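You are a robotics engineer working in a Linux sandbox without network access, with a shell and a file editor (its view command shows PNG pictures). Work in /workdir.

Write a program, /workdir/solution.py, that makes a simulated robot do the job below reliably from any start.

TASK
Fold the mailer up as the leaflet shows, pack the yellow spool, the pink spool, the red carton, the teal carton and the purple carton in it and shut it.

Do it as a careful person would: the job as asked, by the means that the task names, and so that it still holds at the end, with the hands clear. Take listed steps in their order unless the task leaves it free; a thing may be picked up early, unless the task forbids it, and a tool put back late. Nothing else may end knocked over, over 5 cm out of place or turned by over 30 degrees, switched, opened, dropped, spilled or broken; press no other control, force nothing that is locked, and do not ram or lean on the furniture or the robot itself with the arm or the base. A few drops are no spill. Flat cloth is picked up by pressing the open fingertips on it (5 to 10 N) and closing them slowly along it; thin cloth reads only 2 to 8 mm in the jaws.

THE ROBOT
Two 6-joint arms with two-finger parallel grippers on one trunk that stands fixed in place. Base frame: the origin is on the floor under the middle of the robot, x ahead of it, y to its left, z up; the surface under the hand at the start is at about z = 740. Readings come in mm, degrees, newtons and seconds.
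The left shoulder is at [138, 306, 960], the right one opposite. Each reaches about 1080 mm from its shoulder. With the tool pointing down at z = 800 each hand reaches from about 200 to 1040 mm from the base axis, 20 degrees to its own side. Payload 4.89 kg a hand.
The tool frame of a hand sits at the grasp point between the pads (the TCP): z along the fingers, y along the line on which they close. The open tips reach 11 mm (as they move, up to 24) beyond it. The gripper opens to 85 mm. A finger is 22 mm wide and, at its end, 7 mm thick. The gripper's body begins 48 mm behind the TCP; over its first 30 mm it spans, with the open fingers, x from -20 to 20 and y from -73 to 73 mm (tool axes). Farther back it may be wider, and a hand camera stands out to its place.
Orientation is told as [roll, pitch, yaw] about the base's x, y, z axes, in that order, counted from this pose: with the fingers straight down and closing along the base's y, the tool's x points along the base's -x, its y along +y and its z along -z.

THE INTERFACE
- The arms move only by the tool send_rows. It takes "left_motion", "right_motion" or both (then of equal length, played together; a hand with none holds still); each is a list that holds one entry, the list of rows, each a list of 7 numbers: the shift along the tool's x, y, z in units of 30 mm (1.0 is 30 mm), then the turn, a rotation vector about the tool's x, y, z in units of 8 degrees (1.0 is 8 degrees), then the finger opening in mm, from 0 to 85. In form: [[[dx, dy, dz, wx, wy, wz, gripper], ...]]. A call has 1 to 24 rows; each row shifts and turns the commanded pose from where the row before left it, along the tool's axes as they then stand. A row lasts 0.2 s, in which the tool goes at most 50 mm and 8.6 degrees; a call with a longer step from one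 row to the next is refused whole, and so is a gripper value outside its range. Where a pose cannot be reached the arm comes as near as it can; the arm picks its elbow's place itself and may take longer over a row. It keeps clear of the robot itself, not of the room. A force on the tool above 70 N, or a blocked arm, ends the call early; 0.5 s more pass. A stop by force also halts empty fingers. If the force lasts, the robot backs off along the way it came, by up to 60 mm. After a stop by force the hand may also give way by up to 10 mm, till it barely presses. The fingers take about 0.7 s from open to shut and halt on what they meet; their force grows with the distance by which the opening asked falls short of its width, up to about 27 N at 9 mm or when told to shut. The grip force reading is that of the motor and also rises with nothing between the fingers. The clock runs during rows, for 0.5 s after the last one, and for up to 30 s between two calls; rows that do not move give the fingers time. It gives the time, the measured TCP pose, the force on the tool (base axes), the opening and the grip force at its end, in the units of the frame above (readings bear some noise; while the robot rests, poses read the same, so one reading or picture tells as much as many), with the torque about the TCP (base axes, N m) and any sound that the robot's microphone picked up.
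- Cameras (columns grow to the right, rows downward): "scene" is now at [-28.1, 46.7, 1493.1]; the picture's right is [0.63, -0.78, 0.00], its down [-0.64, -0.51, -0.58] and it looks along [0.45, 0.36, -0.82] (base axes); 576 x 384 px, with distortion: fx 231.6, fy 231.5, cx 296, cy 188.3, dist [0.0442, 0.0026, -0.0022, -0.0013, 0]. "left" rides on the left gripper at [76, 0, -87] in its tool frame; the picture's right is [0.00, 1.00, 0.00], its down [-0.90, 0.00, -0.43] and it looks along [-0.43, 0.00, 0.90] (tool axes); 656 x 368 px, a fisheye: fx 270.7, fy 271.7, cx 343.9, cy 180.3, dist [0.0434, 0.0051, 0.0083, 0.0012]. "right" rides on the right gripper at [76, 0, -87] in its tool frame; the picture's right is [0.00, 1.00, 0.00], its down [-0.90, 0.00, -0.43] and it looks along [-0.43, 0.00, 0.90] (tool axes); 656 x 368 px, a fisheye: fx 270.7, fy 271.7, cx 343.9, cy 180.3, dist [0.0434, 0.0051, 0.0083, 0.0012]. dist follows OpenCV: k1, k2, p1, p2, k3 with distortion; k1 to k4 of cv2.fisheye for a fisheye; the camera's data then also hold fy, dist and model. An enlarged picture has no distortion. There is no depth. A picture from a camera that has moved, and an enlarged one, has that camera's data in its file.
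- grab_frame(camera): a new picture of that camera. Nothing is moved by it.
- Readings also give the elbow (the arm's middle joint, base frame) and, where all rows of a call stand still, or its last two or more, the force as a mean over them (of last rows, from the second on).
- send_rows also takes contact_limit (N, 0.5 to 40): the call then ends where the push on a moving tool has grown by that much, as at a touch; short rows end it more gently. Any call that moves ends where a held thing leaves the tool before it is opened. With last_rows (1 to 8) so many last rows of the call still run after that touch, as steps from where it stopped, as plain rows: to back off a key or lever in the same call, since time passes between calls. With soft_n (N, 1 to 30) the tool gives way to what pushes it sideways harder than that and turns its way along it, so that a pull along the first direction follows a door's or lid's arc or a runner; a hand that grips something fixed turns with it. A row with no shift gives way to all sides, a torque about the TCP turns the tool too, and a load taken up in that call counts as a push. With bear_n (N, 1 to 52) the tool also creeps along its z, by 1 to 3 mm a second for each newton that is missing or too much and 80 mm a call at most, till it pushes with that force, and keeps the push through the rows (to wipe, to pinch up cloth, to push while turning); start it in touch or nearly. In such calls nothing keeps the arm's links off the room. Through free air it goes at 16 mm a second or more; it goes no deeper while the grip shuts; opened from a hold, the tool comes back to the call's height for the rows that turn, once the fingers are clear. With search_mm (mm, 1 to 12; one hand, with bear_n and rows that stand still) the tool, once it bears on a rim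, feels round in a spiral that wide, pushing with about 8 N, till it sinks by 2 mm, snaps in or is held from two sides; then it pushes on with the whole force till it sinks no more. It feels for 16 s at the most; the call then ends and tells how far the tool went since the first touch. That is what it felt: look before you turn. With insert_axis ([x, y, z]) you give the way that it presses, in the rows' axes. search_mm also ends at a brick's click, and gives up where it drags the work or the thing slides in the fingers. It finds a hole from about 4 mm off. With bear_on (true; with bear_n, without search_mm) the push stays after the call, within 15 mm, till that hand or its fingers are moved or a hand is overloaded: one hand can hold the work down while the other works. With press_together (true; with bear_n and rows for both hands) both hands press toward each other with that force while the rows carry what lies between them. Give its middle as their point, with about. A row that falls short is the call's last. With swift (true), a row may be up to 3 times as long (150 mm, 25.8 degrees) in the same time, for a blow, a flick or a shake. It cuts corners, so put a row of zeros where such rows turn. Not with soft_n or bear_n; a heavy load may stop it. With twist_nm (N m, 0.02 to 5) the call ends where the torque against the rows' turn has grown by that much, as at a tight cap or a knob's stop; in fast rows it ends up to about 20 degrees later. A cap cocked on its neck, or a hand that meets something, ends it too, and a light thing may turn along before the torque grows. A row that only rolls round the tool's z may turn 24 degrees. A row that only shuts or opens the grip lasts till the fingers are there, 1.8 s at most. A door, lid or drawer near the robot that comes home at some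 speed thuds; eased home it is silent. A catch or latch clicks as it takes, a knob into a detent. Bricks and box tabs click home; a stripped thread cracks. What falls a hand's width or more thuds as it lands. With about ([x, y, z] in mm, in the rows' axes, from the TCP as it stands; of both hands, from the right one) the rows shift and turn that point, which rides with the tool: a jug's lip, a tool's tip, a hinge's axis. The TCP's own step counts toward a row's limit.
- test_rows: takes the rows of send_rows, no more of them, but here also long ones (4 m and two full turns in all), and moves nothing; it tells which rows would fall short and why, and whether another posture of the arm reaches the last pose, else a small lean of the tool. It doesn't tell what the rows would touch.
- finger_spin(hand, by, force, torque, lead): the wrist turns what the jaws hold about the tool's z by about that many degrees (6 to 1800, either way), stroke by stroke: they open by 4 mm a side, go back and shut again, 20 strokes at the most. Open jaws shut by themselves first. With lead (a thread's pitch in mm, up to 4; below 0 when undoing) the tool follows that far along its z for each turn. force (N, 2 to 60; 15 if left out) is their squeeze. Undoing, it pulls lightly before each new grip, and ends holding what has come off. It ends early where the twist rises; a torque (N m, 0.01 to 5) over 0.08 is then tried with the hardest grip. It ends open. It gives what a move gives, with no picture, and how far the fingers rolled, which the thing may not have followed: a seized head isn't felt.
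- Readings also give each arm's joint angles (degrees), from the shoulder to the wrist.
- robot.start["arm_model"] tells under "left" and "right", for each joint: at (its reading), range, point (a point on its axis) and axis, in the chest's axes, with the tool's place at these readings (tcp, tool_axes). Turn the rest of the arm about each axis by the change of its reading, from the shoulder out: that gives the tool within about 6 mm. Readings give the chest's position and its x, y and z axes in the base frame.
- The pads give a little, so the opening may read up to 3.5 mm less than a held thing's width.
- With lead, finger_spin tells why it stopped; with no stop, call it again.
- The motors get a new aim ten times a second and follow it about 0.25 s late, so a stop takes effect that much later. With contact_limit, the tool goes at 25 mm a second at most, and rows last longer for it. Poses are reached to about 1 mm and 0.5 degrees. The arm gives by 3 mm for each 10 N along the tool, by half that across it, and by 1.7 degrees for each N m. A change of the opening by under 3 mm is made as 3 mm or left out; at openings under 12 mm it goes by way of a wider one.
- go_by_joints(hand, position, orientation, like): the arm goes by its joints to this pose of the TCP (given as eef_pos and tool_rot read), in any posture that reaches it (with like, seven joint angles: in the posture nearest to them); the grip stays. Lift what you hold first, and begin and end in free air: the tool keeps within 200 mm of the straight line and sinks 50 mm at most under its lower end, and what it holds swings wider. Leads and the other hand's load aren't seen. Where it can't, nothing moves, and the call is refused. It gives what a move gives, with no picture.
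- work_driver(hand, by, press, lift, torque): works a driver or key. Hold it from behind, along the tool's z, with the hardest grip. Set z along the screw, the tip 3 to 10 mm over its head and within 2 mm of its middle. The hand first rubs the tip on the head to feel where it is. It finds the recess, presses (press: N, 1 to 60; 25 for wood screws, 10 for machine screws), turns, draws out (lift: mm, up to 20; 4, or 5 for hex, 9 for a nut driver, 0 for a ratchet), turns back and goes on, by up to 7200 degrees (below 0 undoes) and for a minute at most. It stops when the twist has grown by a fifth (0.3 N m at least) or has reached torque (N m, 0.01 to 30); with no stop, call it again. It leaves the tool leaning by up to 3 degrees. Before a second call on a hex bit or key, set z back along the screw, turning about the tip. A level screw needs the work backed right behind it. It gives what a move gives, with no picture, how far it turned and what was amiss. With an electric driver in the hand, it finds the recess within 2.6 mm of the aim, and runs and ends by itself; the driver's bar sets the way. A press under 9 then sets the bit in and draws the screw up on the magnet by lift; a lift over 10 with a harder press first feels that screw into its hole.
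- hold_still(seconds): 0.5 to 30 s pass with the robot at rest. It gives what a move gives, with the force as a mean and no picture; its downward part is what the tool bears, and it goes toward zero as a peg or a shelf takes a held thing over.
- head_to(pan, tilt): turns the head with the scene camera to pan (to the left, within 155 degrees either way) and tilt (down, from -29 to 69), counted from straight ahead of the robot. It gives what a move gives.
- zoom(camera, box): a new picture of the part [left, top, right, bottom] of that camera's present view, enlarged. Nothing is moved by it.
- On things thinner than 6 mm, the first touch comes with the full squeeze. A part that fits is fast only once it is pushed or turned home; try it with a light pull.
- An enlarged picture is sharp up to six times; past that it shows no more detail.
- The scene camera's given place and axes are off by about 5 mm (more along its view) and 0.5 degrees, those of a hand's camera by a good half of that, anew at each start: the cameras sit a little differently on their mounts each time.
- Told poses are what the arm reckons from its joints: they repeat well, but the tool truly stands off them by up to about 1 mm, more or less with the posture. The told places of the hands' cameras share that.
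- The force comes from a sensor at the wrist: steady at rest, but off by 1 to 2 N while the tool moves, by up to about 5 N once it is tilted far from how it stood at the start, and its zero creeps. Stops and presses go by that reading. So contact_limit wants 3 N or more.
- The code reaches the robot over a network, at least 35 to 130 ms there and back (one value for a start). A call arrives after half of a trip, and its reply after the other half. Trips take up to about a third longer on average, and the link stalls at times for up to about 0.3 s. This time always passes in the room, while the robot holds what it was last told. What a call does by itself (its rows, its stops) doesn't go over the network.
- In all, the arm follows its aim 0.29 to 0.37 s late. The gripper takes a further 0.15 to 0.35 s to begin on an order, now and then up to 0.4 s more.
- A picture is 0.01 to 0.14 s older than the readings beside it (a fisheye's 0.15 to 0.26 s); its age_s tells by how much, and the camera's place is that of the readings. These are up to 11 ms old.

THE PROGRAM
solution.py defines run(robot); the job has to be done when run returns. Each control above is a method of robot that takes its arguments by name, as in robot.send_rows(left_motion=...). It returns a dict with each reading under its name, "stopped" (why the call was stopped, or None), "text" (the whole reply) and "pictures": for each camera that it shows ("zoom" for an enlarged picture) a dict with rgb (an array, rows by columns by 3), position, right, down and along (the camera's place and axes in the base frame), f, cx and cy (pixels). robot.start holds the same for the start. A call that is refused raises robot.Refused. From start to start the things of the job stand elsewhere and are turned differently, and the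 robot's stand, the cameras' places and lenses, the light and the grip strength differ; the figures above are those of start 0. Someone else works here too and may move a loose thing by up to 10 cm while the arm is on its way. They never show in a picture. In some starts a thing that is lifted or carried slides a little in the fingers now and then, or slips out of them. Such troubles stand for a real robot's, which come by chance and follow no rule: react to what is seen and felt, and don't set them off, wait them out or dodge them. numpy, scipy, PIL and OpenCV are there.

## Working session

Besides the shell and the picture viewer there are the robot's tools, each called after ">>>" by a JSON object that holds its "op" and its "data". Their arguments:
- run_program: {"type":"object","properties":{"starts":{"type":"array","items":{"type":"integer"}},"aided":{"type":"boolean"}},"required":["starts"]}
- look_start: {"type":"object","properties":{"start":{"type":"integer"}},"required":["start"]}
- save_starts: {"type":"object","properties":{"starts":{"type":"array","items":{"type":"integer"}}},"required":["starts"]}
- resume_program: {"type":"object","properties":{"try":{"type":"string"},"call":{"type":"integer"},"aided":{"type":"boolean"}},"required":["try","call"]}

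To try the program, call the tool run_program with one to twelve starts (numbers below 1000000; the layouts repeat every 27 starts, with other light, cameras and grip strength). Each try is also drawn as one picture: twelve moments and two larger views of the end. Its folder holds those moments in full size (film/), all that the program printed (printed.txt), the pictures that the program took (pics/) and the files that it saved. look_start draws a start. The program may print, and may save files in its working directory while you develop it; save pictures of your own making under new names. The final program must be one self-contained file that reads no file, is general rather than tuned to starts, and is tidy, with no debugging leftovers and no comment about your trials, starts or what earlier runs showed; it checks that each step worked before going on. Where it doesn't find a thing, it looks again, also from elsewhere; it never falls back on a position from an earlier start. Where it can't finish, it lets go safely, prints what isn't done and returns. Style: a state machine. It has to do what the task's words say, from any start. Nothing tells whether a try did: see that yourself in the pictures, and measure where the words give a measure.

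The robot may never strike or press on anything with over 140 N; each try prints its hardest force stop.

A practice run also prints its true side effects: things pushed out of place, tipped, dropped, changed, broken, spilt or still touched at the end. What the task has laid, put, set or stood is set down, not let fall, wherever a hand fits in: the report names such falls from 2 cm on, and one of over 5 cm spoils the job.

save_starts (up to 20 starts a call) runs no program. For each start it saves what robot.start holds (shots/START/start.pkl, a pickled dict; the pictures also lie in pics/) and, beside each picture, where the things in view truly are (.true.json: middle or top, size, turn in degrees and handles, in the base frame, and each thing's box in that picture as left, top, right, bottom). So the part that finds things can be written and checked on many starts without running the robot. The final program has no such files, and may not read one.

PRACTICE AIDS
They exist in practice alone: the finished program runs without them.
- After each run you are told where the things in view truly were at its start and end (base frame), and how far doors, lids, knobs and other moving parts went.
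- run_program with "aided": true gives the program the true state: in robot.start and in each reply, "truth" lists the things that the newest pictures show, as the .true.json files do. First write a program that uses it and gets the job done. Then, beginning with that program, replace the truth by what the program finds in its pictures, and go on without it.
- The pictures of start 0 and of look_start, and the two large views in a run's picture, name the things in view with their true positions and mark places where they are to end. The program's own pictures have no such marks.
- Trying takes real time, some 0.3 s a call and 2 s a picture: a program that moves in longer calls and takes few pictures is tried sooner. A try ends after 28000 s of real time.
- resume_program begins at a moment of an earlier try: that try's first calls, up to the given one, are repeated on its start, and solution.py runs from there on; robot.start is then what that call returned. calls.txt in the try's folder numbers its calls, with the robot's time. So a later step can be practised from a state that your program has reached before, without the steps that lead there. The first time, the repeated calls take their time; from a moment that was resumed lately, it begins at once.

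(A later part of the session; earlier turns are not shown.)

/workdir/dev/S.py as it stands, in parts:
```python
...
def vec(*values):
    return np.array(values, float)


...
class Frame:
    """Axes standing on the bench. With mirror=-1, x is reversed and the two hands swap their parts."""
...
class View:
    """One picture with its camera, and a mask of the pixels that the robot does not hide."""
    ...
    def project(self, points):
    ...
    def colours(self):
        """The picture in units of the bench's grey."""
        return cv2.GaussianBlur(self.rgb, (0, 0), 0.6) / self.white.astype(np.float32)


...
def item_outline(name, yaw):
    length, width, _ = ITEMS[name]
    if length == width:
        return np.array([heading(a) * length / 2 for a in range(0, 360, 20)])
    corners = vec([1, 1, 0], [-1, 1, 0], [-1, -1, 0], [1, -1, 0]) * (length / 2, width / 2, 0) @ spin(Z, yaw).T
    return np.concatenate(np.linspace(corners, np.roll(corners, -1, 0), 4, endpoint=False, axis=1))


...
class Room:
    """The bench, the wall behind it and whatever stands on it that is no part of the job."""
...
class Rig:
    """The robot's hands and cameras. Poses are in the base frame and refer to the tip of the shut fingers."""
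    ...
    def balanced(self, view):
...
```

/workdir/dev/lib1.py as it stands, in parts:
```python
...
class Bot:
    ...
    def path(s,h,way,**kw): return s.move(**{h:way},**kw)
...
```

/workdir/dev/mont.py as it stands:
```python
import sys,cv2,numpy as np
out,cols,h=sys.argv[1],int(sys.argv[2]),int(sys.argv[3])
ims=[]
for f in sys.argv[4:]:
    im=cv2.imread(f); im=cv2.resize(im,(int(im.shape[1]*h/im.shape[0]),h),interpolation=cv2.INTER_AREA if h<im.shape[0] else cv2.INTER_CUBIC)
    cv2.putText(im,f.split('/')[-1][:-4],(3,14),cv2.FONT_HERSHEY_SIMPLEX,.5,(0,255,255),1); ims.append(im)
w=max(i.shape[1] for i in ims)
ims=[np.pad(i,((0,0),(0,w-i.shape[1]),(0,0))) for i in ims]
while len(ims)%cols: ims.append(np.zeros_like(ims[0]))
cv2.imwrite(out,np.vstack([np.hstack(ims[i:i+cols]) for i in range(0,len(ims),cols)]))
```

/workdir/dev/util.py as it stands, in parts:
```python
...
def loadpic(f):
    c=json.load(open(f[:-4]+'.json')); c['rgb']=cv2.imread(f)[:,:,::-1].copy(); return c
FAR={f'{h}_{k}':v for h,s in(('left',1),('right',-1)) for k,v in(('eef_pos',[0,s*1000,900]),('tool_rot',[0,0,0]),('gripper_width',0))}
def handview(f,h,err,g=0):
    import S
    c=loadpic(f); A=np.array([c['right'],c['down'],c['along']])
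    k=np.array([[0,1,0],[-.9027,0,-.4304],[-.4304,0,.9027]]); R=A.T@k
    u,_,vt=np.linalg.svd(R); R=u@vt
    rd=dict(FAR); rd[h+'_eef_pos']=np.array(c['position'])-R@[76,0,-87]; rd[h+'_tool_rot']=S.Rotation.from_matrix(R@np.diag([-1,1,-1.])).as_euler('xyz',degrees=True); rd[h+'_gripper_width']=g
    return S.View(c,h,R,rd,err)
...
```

View /tmp/m.png

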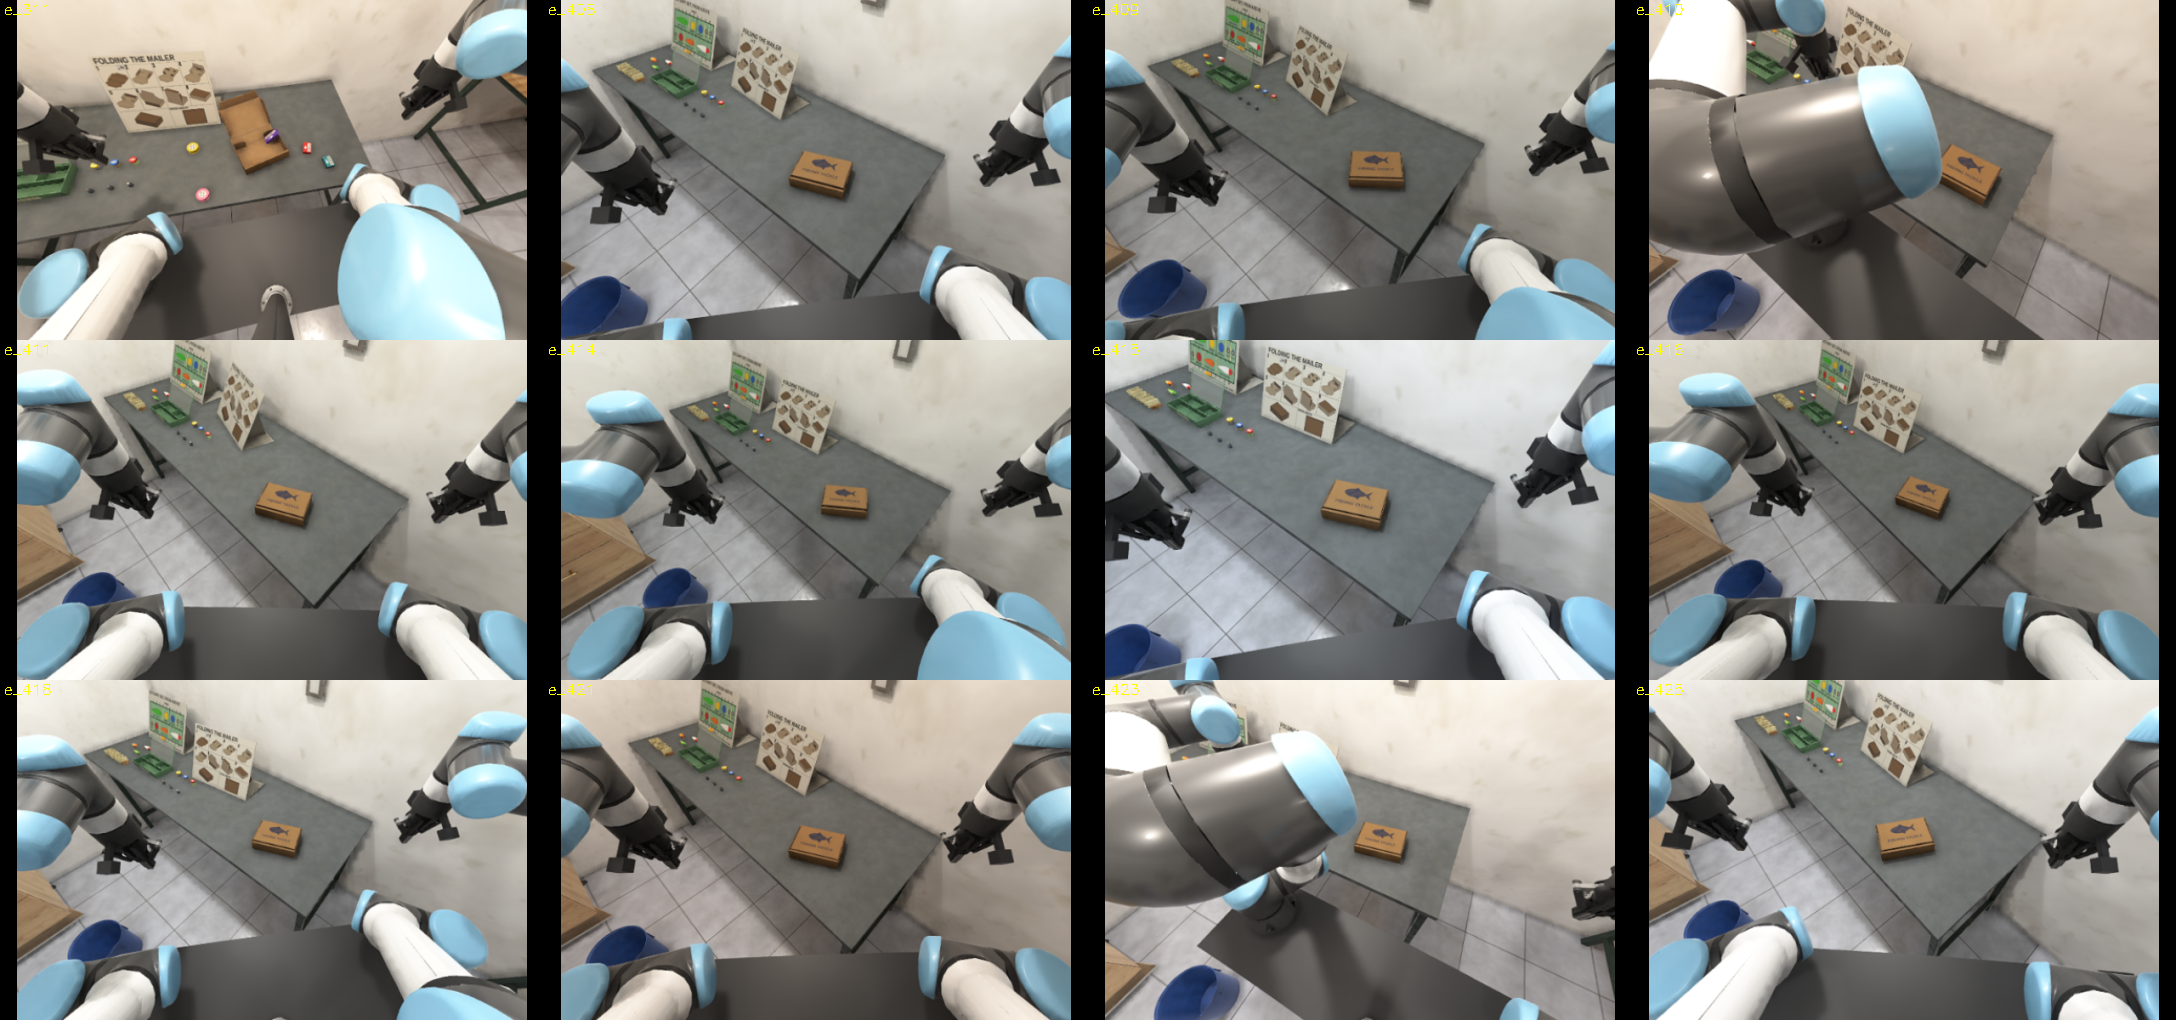

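```bash
cd /workdir && cat > dev/pic <<'E'
#!/usr/bin/env python3
# pic RUN START CALL... : files of the pictures taken at or after these calls
import sys,glob,os
R=f'/workdir/runs/{sys.argv[1]}_start{sys.argv[2]}/'
calls=[l.split() for l in open(R+'calls.txt')]
pics=sorted((f for f in glob.glob(R+'pics/*.png') if not os.path.basename(f).startswith('000')),key=lambda f:int(os.path.basename(f).split('_')[0]))
idx=[int(c[0]) for c in calls if c[-1] in('zoom','grab_frame','head_to')][-len(pics):]
for c in sys.argv[3:]: print(next(p for i,p in zip(idx,pics) if i>=int(c)))
E
chmod +x dev/pic; python3 dev/mont.py /tmp/m.png 3 420 $(dev/pic 064 311 305 307 309); dev/lg 064 408 | grep -v "^ [0-9]* [0-9.]* \(lift_edge\|fold_\|rise\|hold\|approach\|park\|calibrate\|slide\)" | grep -A28 -B6 "slipped out\|pick the pink" | cut -c1-170 | head -90
```

```text
 472 834.5 take:1816 l[8.4 7.9 54.7] F[-0.4 0.4 0.6] w74.4 | 
 473 837.0 take:1818 l[8.8 7.6 12.] F[0.1 -0.4 4.2] w74.7 | 
 474 839.6 take:1820 l[11. 8.6 17.7] F[4.6 -1.9 15.6] w48.5 | 
 475 840.5 take:1826 l[7.4 7.7 21.4] F[-1.1 0.3 -0.4] w46.6 | 
 476 841.9 lay_flat:1967 l[7.8 7.3 72.2] F[-0.2 0.6 -0.9] w46.6 | 
 477 844.7 carry:1849 l[201. -63.6 48.3] F[-1.2 1. -1.4] w46.6 | 
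!! FAILED lay_flat the red carton has slipped out
!! FAILED recover the red carton has slipped out
!! FAILED arrange the red carton has slipped out
 478 847.6 let_go:1621 l[201. -63.4 99.4] F[1. 0.1 -0.3] w68.8 | 
 479 849.8 let_go:1621 r[436.4 -119.8 299.2] F[0.2 -0.1 -0.7] w0.0 | 
## arrange call 479 t 849.8 cpu 128
## search_item red carton call 481 t 849.8 cpu 128
## recover red carton call 484 t 849.8 cpu 131
 486 864.3 look_over:1733 r[-6. 52. 108.9] F[0.2 -0.7 0.5] w85.1 | 
 487 865.4 look_over:1733 r[-5.8 52. 109.2] F[0.4 -1. 0.4] w85.1 | 
 489 871.0 look_over:1733 r[21.5 -10.3 109.4] F[-0.3 0.6 -0.5] w85.1 | 
 491 874.9 look_over:1733 r[-25.3 -12.5 109.1] F[0.7 0.1 0.5] w85.1 | 
 fallen red carton [612.8 -64. 752.4] 65 0 truth None
## check_contents call 492 t 874.9 cpu 134
 493 881.3 look_over:1733 r[-2.2 2.3 177.9] F[-1.5 -0.1 0.] w0.0 | 
 fit purple carton right [645.7 -84.2 68.] 0.28 
 fit purple carton scene [645.7 -84.2 68.] 0.67 
 fit purple carton right [645.7 -84.2 68.] 0.29 
 fit teal carton right [572.6 -52.1 68.] 0.65 
 fit teal carton scene [578.6 -54.1 72.] 0.24 
 fit teal carton right [572.6 -52.1 68.] 0.66 
 fit yellow spool right [627.4 -11.3 0.] 0.07 
 fit yellow spool scene [627.4 -11.3 0.] 0.84 
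 fit yellow spool right [627.4 -11.3 0.] 0.03 
 fit pink spool right [586.2 -107.9 0.] 0.82 
 fit pink spool scene [588.2 -107.9 0.] 0.8 
 fit pink spool right [586.2 -107.9 0.] 0.81 
 fit red carton right [610.8 -66.3 68.] 0.47 
 fit red carton scene [613.8 -63.3 64.] 0.7 
 fit red carton right [610.8 -66.3 68.] 0.46 
## arrange call 496 t 881.3 cpu 137
--
 530 935.3 pick:1804 r[43.3 -0.2 81.8] F[-0.2 0.1 0.6] w72.2 | 
 fit pink spool right [586.9 -107. 0.] 0.77 
 532 937.4 pick:1807 r[44.2 -0.1 25.5] F[-0. 0.9 -0.9] w72.2 | 
 fit pink spool right [586.9 -107. 0.] 0.75 
 534 938.5 take:1816 r[44.2 -0.1 25.6] F[0.1 0.8 -0.8] w72.2 | 
 535 940.3 take:1818 r[44.1 0.8 11.] F[0.2 -0.8 1.6] w72.5 | stopped in row 5 (right hand): the force on the tool changed by as muc 
!! FAILED pick the pink spool cannot be gripped
!! FAILED pack_item the pink spool cannot be gripped
 536 942.4 let_go:1621 l[-225.5 -404.8 298.1] F[-1.7 -1.2 -0.8] w0.0 | 
 537 946.0 let_go:1621 r[44.4 -0. 100.2] F[-0. 0.5 -1.3] w85.1 | 
## arrange call 537 t 946.0 cpu 145
## search_item pink spool call 539 t 946.0 cpu 146
## recover pink spool call 542 t 946.0 cpu 146
 543 952.0 look_over:1733 r[39.6 38.6 109.2] F[0. 0.4 -0.5] w85.1 | 
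 545 957.4 look_over:1733 r[66.3 -23.9 109.] F[0.4 0.5 -0.3] w85.1 | 
 547 961.3 look_over:1733 r[19.9 -26.5 109.3] F[-0.5 0.6 0.7] w85.1 | 
 fallen pink spool [586.7 -107.5 752.5] -7 0 truth None
## draw_clear pink spool call 548 t 961.3 cpu 148
 555 972.7 drag_item:1425 r[45.6 0. 33.1] F[0.6 -0.5 0.] w0.0 | 
 556 974.7 drag_item:1426 r[45.2 -0.5 19.8] F[0.9 -0.6 0.4] w0.0 | stopped in row 7 (right hand): the force on the tool changed by as muc 
 557 976.9 drag_item:1427 r[58.2 1.6 20.] F[-2. 0. 5.1] w0.0 | 
## arrange call 559 t 979.4 cpu 148
## search_item pink spool call 562 t 979.4 cpu 149
## recover pink spool call 565 t 979.4 cpu 150
 567 991.8 look_over:1733 r[56.2 37.2 105.2] F[0.2 -0.4 -0.5] w85.1 | 
 568 993.5 look_over:1733 r[56.3 40.4 107.2] F[0.4 -0.8 -0.8] w85.1 | 
 570 999.0 look_over:1733 r[81.6 -21.4 108.8] F[0. 0.2 0.1] w85.1 | 
 572 1002.9 look_over:1733 r[35. -24.8 109.3] F[0.8 1.3 0.1] w85.1 | 
 fallen pink spool [582.7 -119.8 752.4] 142 0 truth None
## check_contents call 573 t 1002.9 cpu 152
 574 1008.7 look_over:1733 r[-2.6 2.7 177.6] F[-1.5 -1.5 0.3] w0.0 | 
 fit purple carton right [646. -83.2 68.] 0.28 
 fit purple carton scene [646. -84.2 68.] 0.7 
 fit purple carton right [646. -84.2 68.] 0.28 
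 fit teal carton right [572.9 -52. 68.] 0.65 
```

View /tmp/m.png

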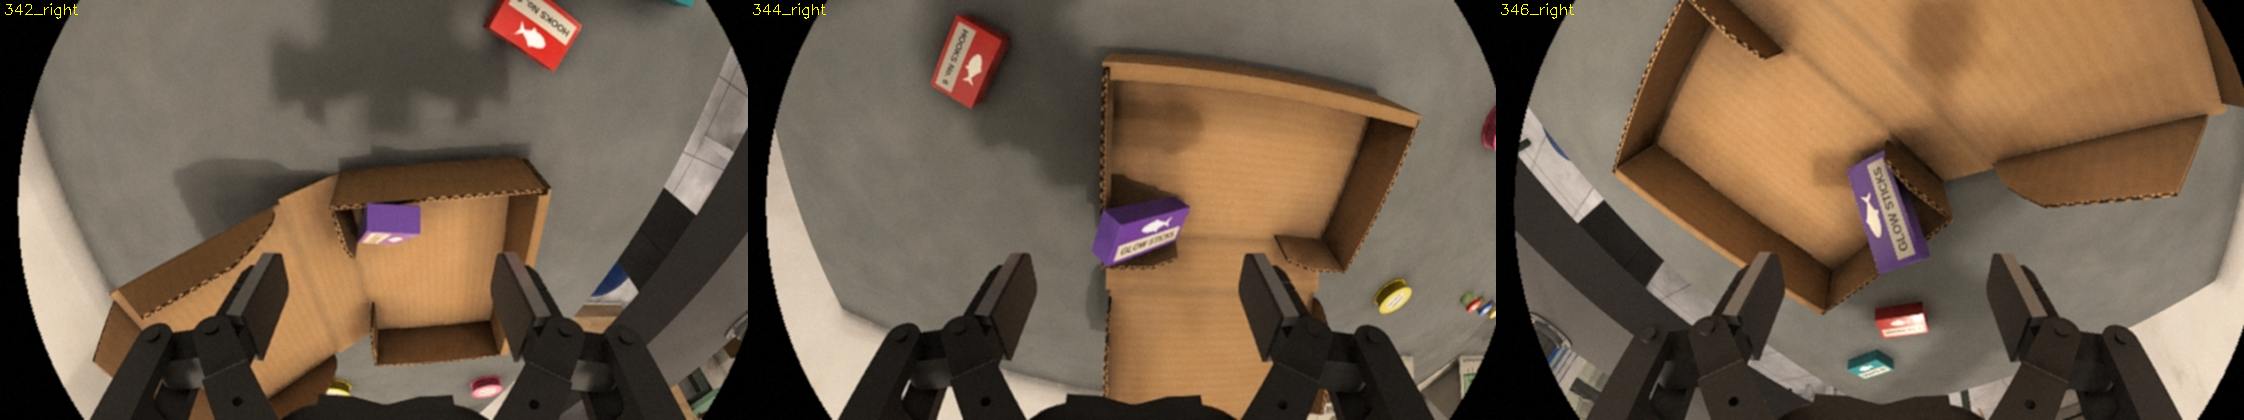

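```bash
cd /workdir && dev/lg 064 408 425 472 170 | grep -v "park:\|let_go" | tail -48; for r in runs/064_start*; do echo $r $(grep -c "## recover" $r/log.txt) $(grep -A16 "## check_contents" $r/log.txt | grep "fit " | awk '{k=$2; if($NF>m[k])m[k]=$NF} END{for(k in m) printf "%s %s  ",k,m[k]}'); done
```

```text
 fit purple carton scene [644.8 -85.3 68.] 0.74 
 fit purple carton right [644.8 -84.3 68.] 0.28 
 fit teal carton right [572.6 -52.2 68.] 0.63 
 fit teal carton scene [578.6 -54.2 72.] 0.23 
 fit teal carton right [572.6 -52.2 68.] 0.64 
 fit yellow spool right [627.5 -11.4 0.] 0.01 
 fit yellow spool scene [627.5 -11.4 0.] 0.84 
 fit yellow spool right [627.5 -11.4 0.] 0.02 
 fit pink spool right [581.3 -119. 0.] 0.81 
 fit pink spool scene [582.3 -119. 0.] 0.8 
 fit pink spool right [581.3 -119. 0.] 0.81 
 fit red carton right [609.2 -70. 68.] 0.54 
 fit red carton scene [604.2 -82. 56.] 0.63 
 fit red carton right [609.2 -70. 68.] 0.54 
## arrange call 443 t 766.9 cpu 108
## search_item red carton call 445 t 766.9 cpu 108
## recover red carton call 448 t 766.9 cpu 112
 449 780.5 look_over:1733 r[-5.9 50.7 108.6] F[0.2 -0.7 -0.2] w84.7 | 
 451 786.0 look_over:1733 r[21. -11.9 109.1] F[1.3 1.3 0.] w84.7 | 
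 453 789.9 look_over:1733 r[-25.4 -14.5 108.6] F[-0.8 -0.8 0.] w84.7 | 
 fallen red carton [610.2 -68.6 752.4] 67 0 truth None
## check_contents call 454 t 789.9 cpu 114
 455 796.2 look_over:1733 r[-2.7 2.7 177.] F[-1.2 0.3 0.] w0.0 | 
 fit purple carton right [646.6 -85.2 64.] 0.27 
 fit purple carton scene [645.6 -84.2 68.] 0.74 
 fit purple carton right [645.6 -84.2 68.] 0.27 
 fit teal carton right [573.5 -52.1 68.] 0.63 
 fit teal carton scene [578.5 -54.1 72.] 0.23 
 fit teal carton right [573.5 -52.1 68.] 0.63 
 fit yellow spool right [627.3 -11.3 0.] 0.02 
 fit yellow spool scene [627.3 -11.3 0.] 0.84 
 fit yellow spool right [627.3 -11.3 0.] 0.02 
 fit pink spool right [581.1 -119.9 0.] 0.8 
 fit pink spool scene [582.1 -118.9 0.] 0.8 
 fit pink spool right [581.1 -119.9 0.] 0.81 
 fit red carton right [609.2 -69.6 68.] 0.53 
 fit red carton scene [606.2 -79.6 64.] 0.62 
 fit red carton right [609.2 -70.6 68.] 0.55 
## arrange call 458 t 796.2 cpu 118
## search_item red carton call 460 t 796.2 cpu 118
## recover red carton call 463 t 796.2 cpu 122
 464 810.3 look_over:1733 r[51.8 38.3 108.6] F[0.8 -0.8 0.1] w85.1 | 
 466 815.8 look_over:1733 r[77.8 -23.5 108.6] F[0.9 0.5 -0.1] w85.1 | 
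 468 819.7 look_over:1733 r[32. -26.7 108.6] F[0.5 0.9 -0.1] w85.1 | 
 fallen red carton [606. -77. 756.8] 67 26 truth None
## lay_flat red carton left call 469 t 819.7 cpu 125
 471 833.5 lay_flat:1964 l[8.3 7.4 89.7] F[-0.1 -0.9 1.2] w74.4 | 
 472 834.5 take:1816 l[8.4 7.9 54.7] F[-0.4 0.4 0.6] w74.4 | 
runs/064_start311 6
runs/064_start408 7 purple 0.74 red 0.76 yellow 0.84 pink 0.82 teal 0.66
runs/064_start409 0 purple 0.77 red 0.75 yellow 0.85 pink 0.81 teal 0.72
runs/064_start410 0 purple 0.75 red 0.8 yellow 0.86 pink 0.78 teal 0.75
runs/064_start411 0 purple 0.76 red 0.65 yellow 0.82 pink 0.8 teal 0.57
runs/064_start414 0 purple 0.77 red 0.7 yellow 0.85 pink 0.82 teal 0.71
runs/064_start415 0 purple 0.77 red 0.79 yellow 0.84 pink 0.81 teal 0.6
runs/064_start416 0 purple 0.73 red 0.76 yellow 0.84 pink 0.81 teal 0.57
runs/064_start418 0 purple 0.72 red 0.77 yellow 0.86 pink 0.82 teal 0.67
runs/064_start421 1 purple 0.76 red 0.69 yellow 0.84 pink 0.81 teal 0.64
runs/064_start423 0 purple 0.77 red 0.83 yellow 0.87 pink 0.81 teal 0.7
runs/064_start425 0 purple 0.69 red 0.75 yellow 0.84 pink 0.76 teal 0.76
```

```bash
cd /workdir && dev/lg 064 408 380 426 170 | grep -v "park:\|let_go\|take:\|set_down" | tail -32; dev/lg 064 421 | grep -B18 -A6 "## recover" | cut -c1-120; python3 dev/mont.py /tmp/m.png 3 420 $(dev/pic 064 408 456 457 458 465 467 469)
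```

```text
 items pink[978. 227. 0.]
 403 696.6 carry:1849 l[-387.1 177.8 14.5] F[-0.3 1.1 0.6] w50.0 | 
 items pink[917.1 220. 0.]
## pick pink spool call 407 t 703.0 cpu 93
 408 705.3 pick:1804 l[-386. 176.7 80.] F[0.4 -0. -1.6] w72.2 | 
 fit pink spool left [916.1 220. 0.] 0.87 
 410 707.4 pick:1807 l[-385.7 175.7 23.8] F[0.6 -1.2 1.] w72.2 | 
 fit pink spool left [916.1 220. 0.] 0.86 
 items pink[916.1 220. 0.]
 416 718.7 carry:1849 l[59.4 0.5 59.7] F[-0.9 -0.5 -0.1] w50.0 | 
 fit pink spool left [581.9 -119.8 0.] 0.83 
## check_contents call 423 t 727.9 cpu 94
 425 737.2 look_over:1733 r[-2.1 2.2 176.9] F[-0. -1. 0.7] w0.0 | 
 fit purple carton right [646.8 -84.3 64.] 0.26 
 fit purple carton scene [645.8 -84.3 68.] 0.73 
 fit purple carton right [646.8 -84.3 64.] 0.26 
 fit red carton right [608.9 -70.1 68.] 0.53 
 fit red carton scene [610.9 -72.1 56.] 0.76 
 fit red carton right [608.9 -70.1 68.] 0.53 
 fit teal carton right [572.6 -52.3 68.] 0.65 
 fit teal carton scene [577.6 -53.3 72.] 0.23 
 fit teal carton right [572.6 -52.3 68.] 0.64 
 fit yellow spool right [627.4 -11.4 0.] 0.02 
 fit yellow spool scene [627.4 -11.4 0.] 0.84 
 fit yellow spool right [627.4 -11.4 0.] 0.02 
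 fit pink spool right [581.3 -119. 0.] 0.81 
 fit pink spool scene [582.3 -119. 0.] 0.79 
 fit pink spool right [581.3 -119. 0.] 0.81 
 items yellow[627.4 -11.4 0.] pink[581.3 -119. 0.] teal[572.6 -52.3 68.] purple[645.8 -84.3 68.]
## arrange call 428 t 737.2 cpu 98
## search_item red carton call 430 t 737.2 cpu 98
## recover red carton call 433 t 737.2 cpu 101
 fit purple carton right [634.5 -21. 72.] 0.31 
 fit purple carton scene [633.5 -21. 72.] 0.76 
 fit purple carton right [634.5 -21. 72.] 0.31 
 fit red carton right [592.3 -11. 84.] 0.64 
 fit red carton scene [591.3 -23. 64.] 0.63 
 fit red carton right [592.3 -10. 84.] 0.63 
 fit teal carton right [557.8 2.4 72.] 0.64 
 fit teal carton scene [562.8 1.4 72.] 0.27 
 fit teal carton right [557.8 2.4 72.] 0.64 
 fit yellow spool right [608.7 51. 0.] 0.29 
 fit yellow spool scene [609.7 51. 0.] 0.83 
 fit yellow spool right [608.7 51. 0.] 0.2 
 fit pink spool right [573.5 -61.4 0.] 0.81 
 fit pink spool scene [574.5 -60.4 0.] 0.8 
 fit pink spool right [573.5 -61.4 0.] 0.81 
 items yellow[609.7 51. 0.] pink[573.5 -61.4 0.] teal[557.8 2.4 72.] purple[633.5 -21. 72.]
## arrange call 403 t 707.0 cpu 78
## search_item red carton call 405 t 707.0 cpu 79
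## recover red carton call 408 t 707.0 cpu 82
 409 719.3 look_over:1733 r[33.1 30.2 108.9] F[-1.2 -0.1 -1.8] w84.8 | 
 411 723.4 look_over:1733 r[23.1 -15. 108.8] F[0.7 0.4 -0.4] w84.8 | 
 413 729.0 look_over:1733 r[-34. 20.9 108.4] F[0.2 -0.2 1.2] w84.8 | 
 fallen red carton [595.3 -8.3 752.3] 72 0 truth None
## check_contents call 414 t 729.0 cpu 84
 415 737.2 look_over:1733 r[-1.8 3. 177.1] F[1. -0.4 0.] w0.0 | 
```

View /tmp/m.png

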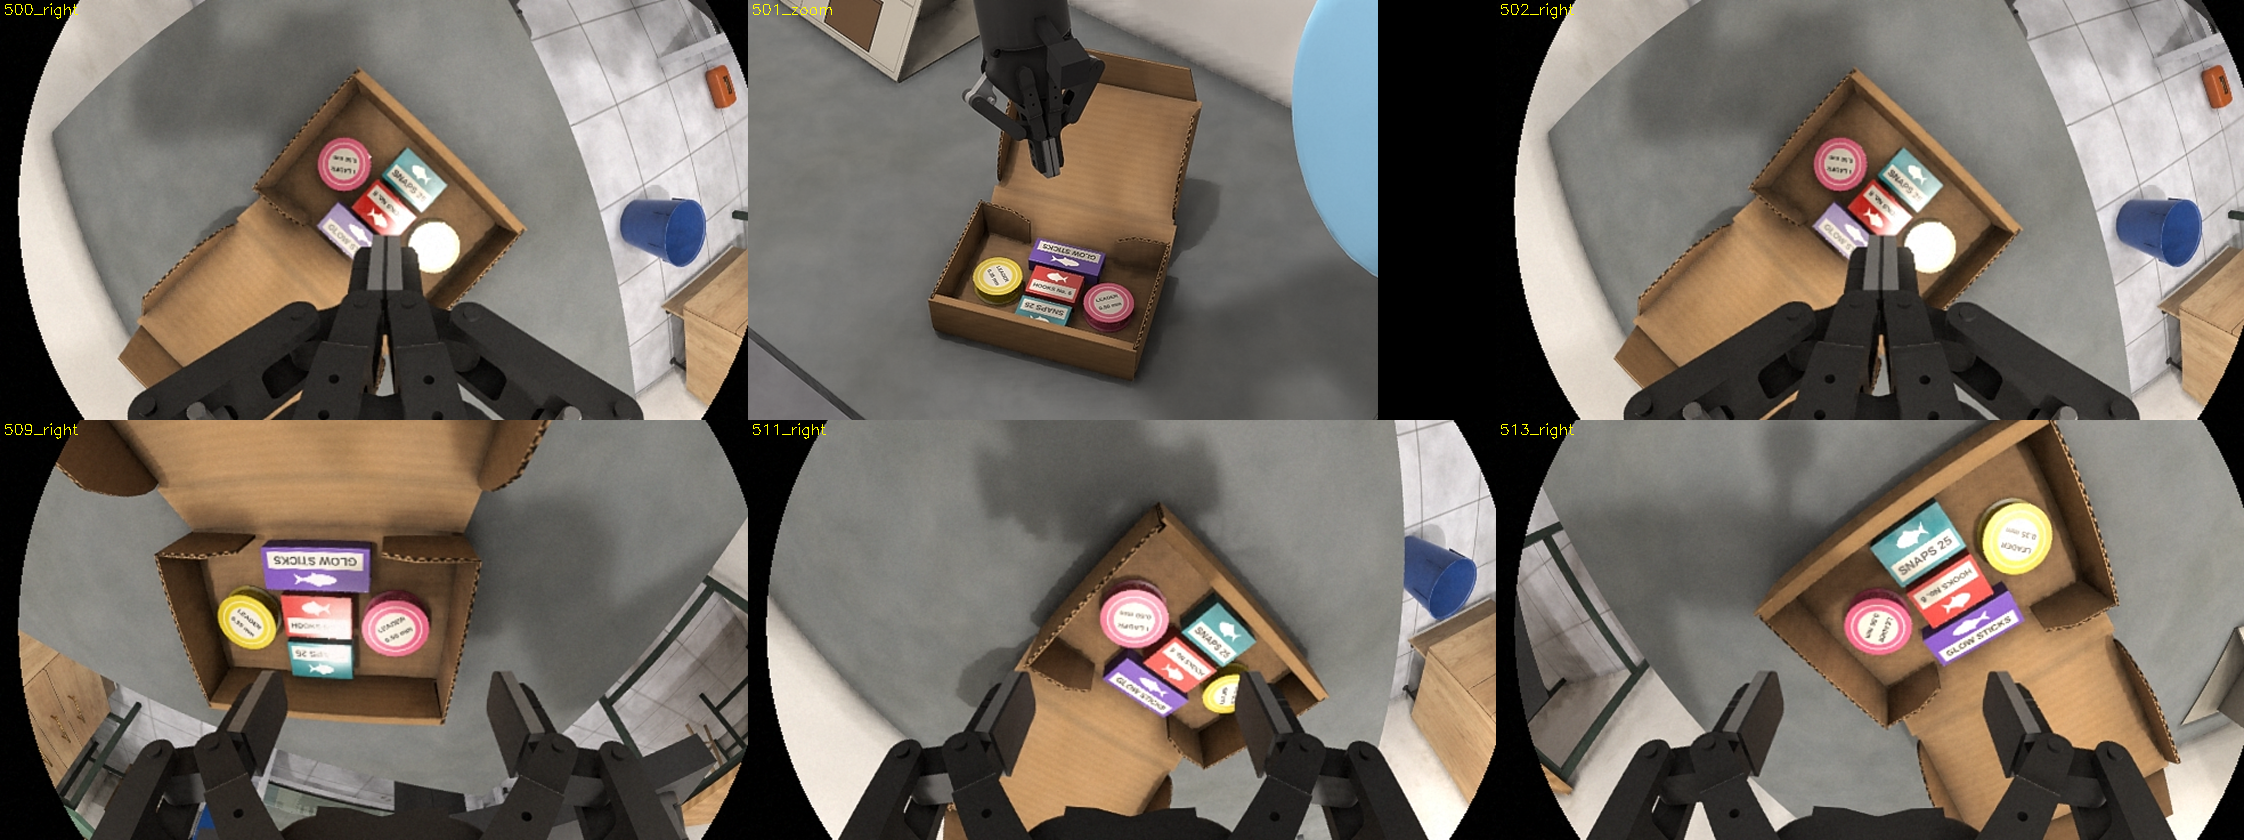

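```bash
cd /workdir/dev && cat > t23.py <<'E'
import S,pickle,numpy as np,cv2,sys,glob,re,os,subprocess
from util import *
def load(R):
    sn=pickle.load(open(R+'snaps.pkl','rb')); txt=open(R+'log.txt').read()
    cs=[int(c) for c in re.findall(r'## check_contents call (\d+)',txt)]
    k=[k for k in sn if pickle.loads(sn[k])[0]=='shut_lid']
    if not cs or not k: return
    _,d,err,aim,unl,parked,bench,depth,bare=pickle.loads(sn[k[0]]); c=max(c for c in cs if c<k[0])
    calls=[l.split() for l in open(R+'calls.txt')]
    pics=sorted((f for f in glob.glob(R+'pics/*.png') if not os.path.basename(f).startswith('000')),key=lambda f:int(os.path.basename(f).split('_')[0]))
    idx=[int(x[0]) for x in calls if x[-1] in('zoom','grab_frame','head_to')]
    fs=[p for i,p in zip(idx,pics) if i>c][:2]
    b=S.Frame(); b.__dict__.update(bench)
    class RG: pass
    rg=RG(); rg.room=S.Room(b,depth); rg.whites={}
    z=loadpic(fs[1]); sc=loadpic(R+'pics/000_scene.png')
    vs=[handview(fs[0],fs[0][:-4].split('_')[-1],err,0),S.View(z,'scene',np.array([sc[a] for a in('right','down','along')]).T,FAR,err)]
    return d,[S.Rig.balanced(rg,v) for v in vs]
if __name__=='__main__':
  for R in sorted(glob.glob('/workdir/runs/06[24]_*/')):
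    r=load(R)
    if not r: continue
    d,vs=r; F=S.Frame(d['pose']); o=[]
    for v in vs:
        hsv=cv2.cvtColor(v.colours(),cv2.COLOR_RGB2HSV); ok=(hsv[...,1]>.12)&(hsv[...,1]*hsv[...,2]>.11); h=(hsv[...,0]+180)%360-180
        def m(name,zs,k=1):
            im=np.zeros(h.shape,np.uint8); p=d['items'][name]
            pts=np.concatenate([S.vec(*p[:2],743+z)+S.item_outline(name,p[2])*k for z in zs]); cv2.fillConvexPoly(im,cv2.convexHull(v.project(pts).astype(np.int32)),1); return im>0
        side=m('pink spool',(1,17))&~m('pink spool',(17,),1.05)&ok&(h<17)&(h>-60); top=m('pink spool',(17,),.95)&ok&(h<17)&(h>-60); red=m('red carton',(17,),.9)&ok&(h<30)&(h>-60)
        o+=[str(np.percentile(h[x],[10,50,90]).round().astype(int)) if x.sum()>5 else '-' for x in(top,side,red)]+['|']
    print(R[-9:],*[f'{x:15s}' if x!='|' else x for x in o])
E
python3 t23.py
```

```text
start408/ [-14 -13  -5]   -               [ 0  3 20]      | [-13 -11  -3]   [-12 -10  -2]   [ 1  3 18]      |
start409/ [-14 -13  -4]   -               [-2  3 12]      | [-14 -11  -3]   [-14 -12  -3]   [ 1  3 20]      |
start410/ [-14 -12  -3]   [-6  0  7]      [ 2  4 18]      | [-13 -11  -2]   [-12  -9  -2]   [ 2  4 17]      |
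start411/ [-14 -12  -6]   -               [ 1  4 25]      | [-13 -11  -4]   [-13 -10   0]   [-5  3 15]      |
start414/ [-13 -12  -2]   [-9 -9 -5]      [ 0  4 23]      | [-14 -12  -4]   [-15 -12   1]   [ 1  3 15]      |
start415/ [-14 -12  -2]   -               [ 1  3 24]      | [-14 -12  -2]   [-14 -11  -2]   [ 0  3 20]      |
start416/ [-13 -12  -3]   -               [ 1  4 25]      | [-13 -11  -2]   [-13 -10  -3]   [ 1  4 16]      |
start418/ [-13 -12  -1]   -               [ 0  4 26]      | [-13 -11  -3]   [-12 -10  -3]   [ 1  2 16]      |
start421/ [-14 -12  -5]   -               [ 2  5 23]      | [-13 -10  -3]   [-12 -10  -4]   [-1  3 16]      |
start423/ [-13 -11  -2]   [-11  -7  -1]   [ 2  3 25]      | [-13 -11  -2]   [-12  -9   4]   [ 1  3 19]      |
start425/ [-11  -8   1]   [-3  4 16]      [ 1  3 17]      | [-12  -9   1]   [-11  -6   9]   [ 2  5 19]      |
```

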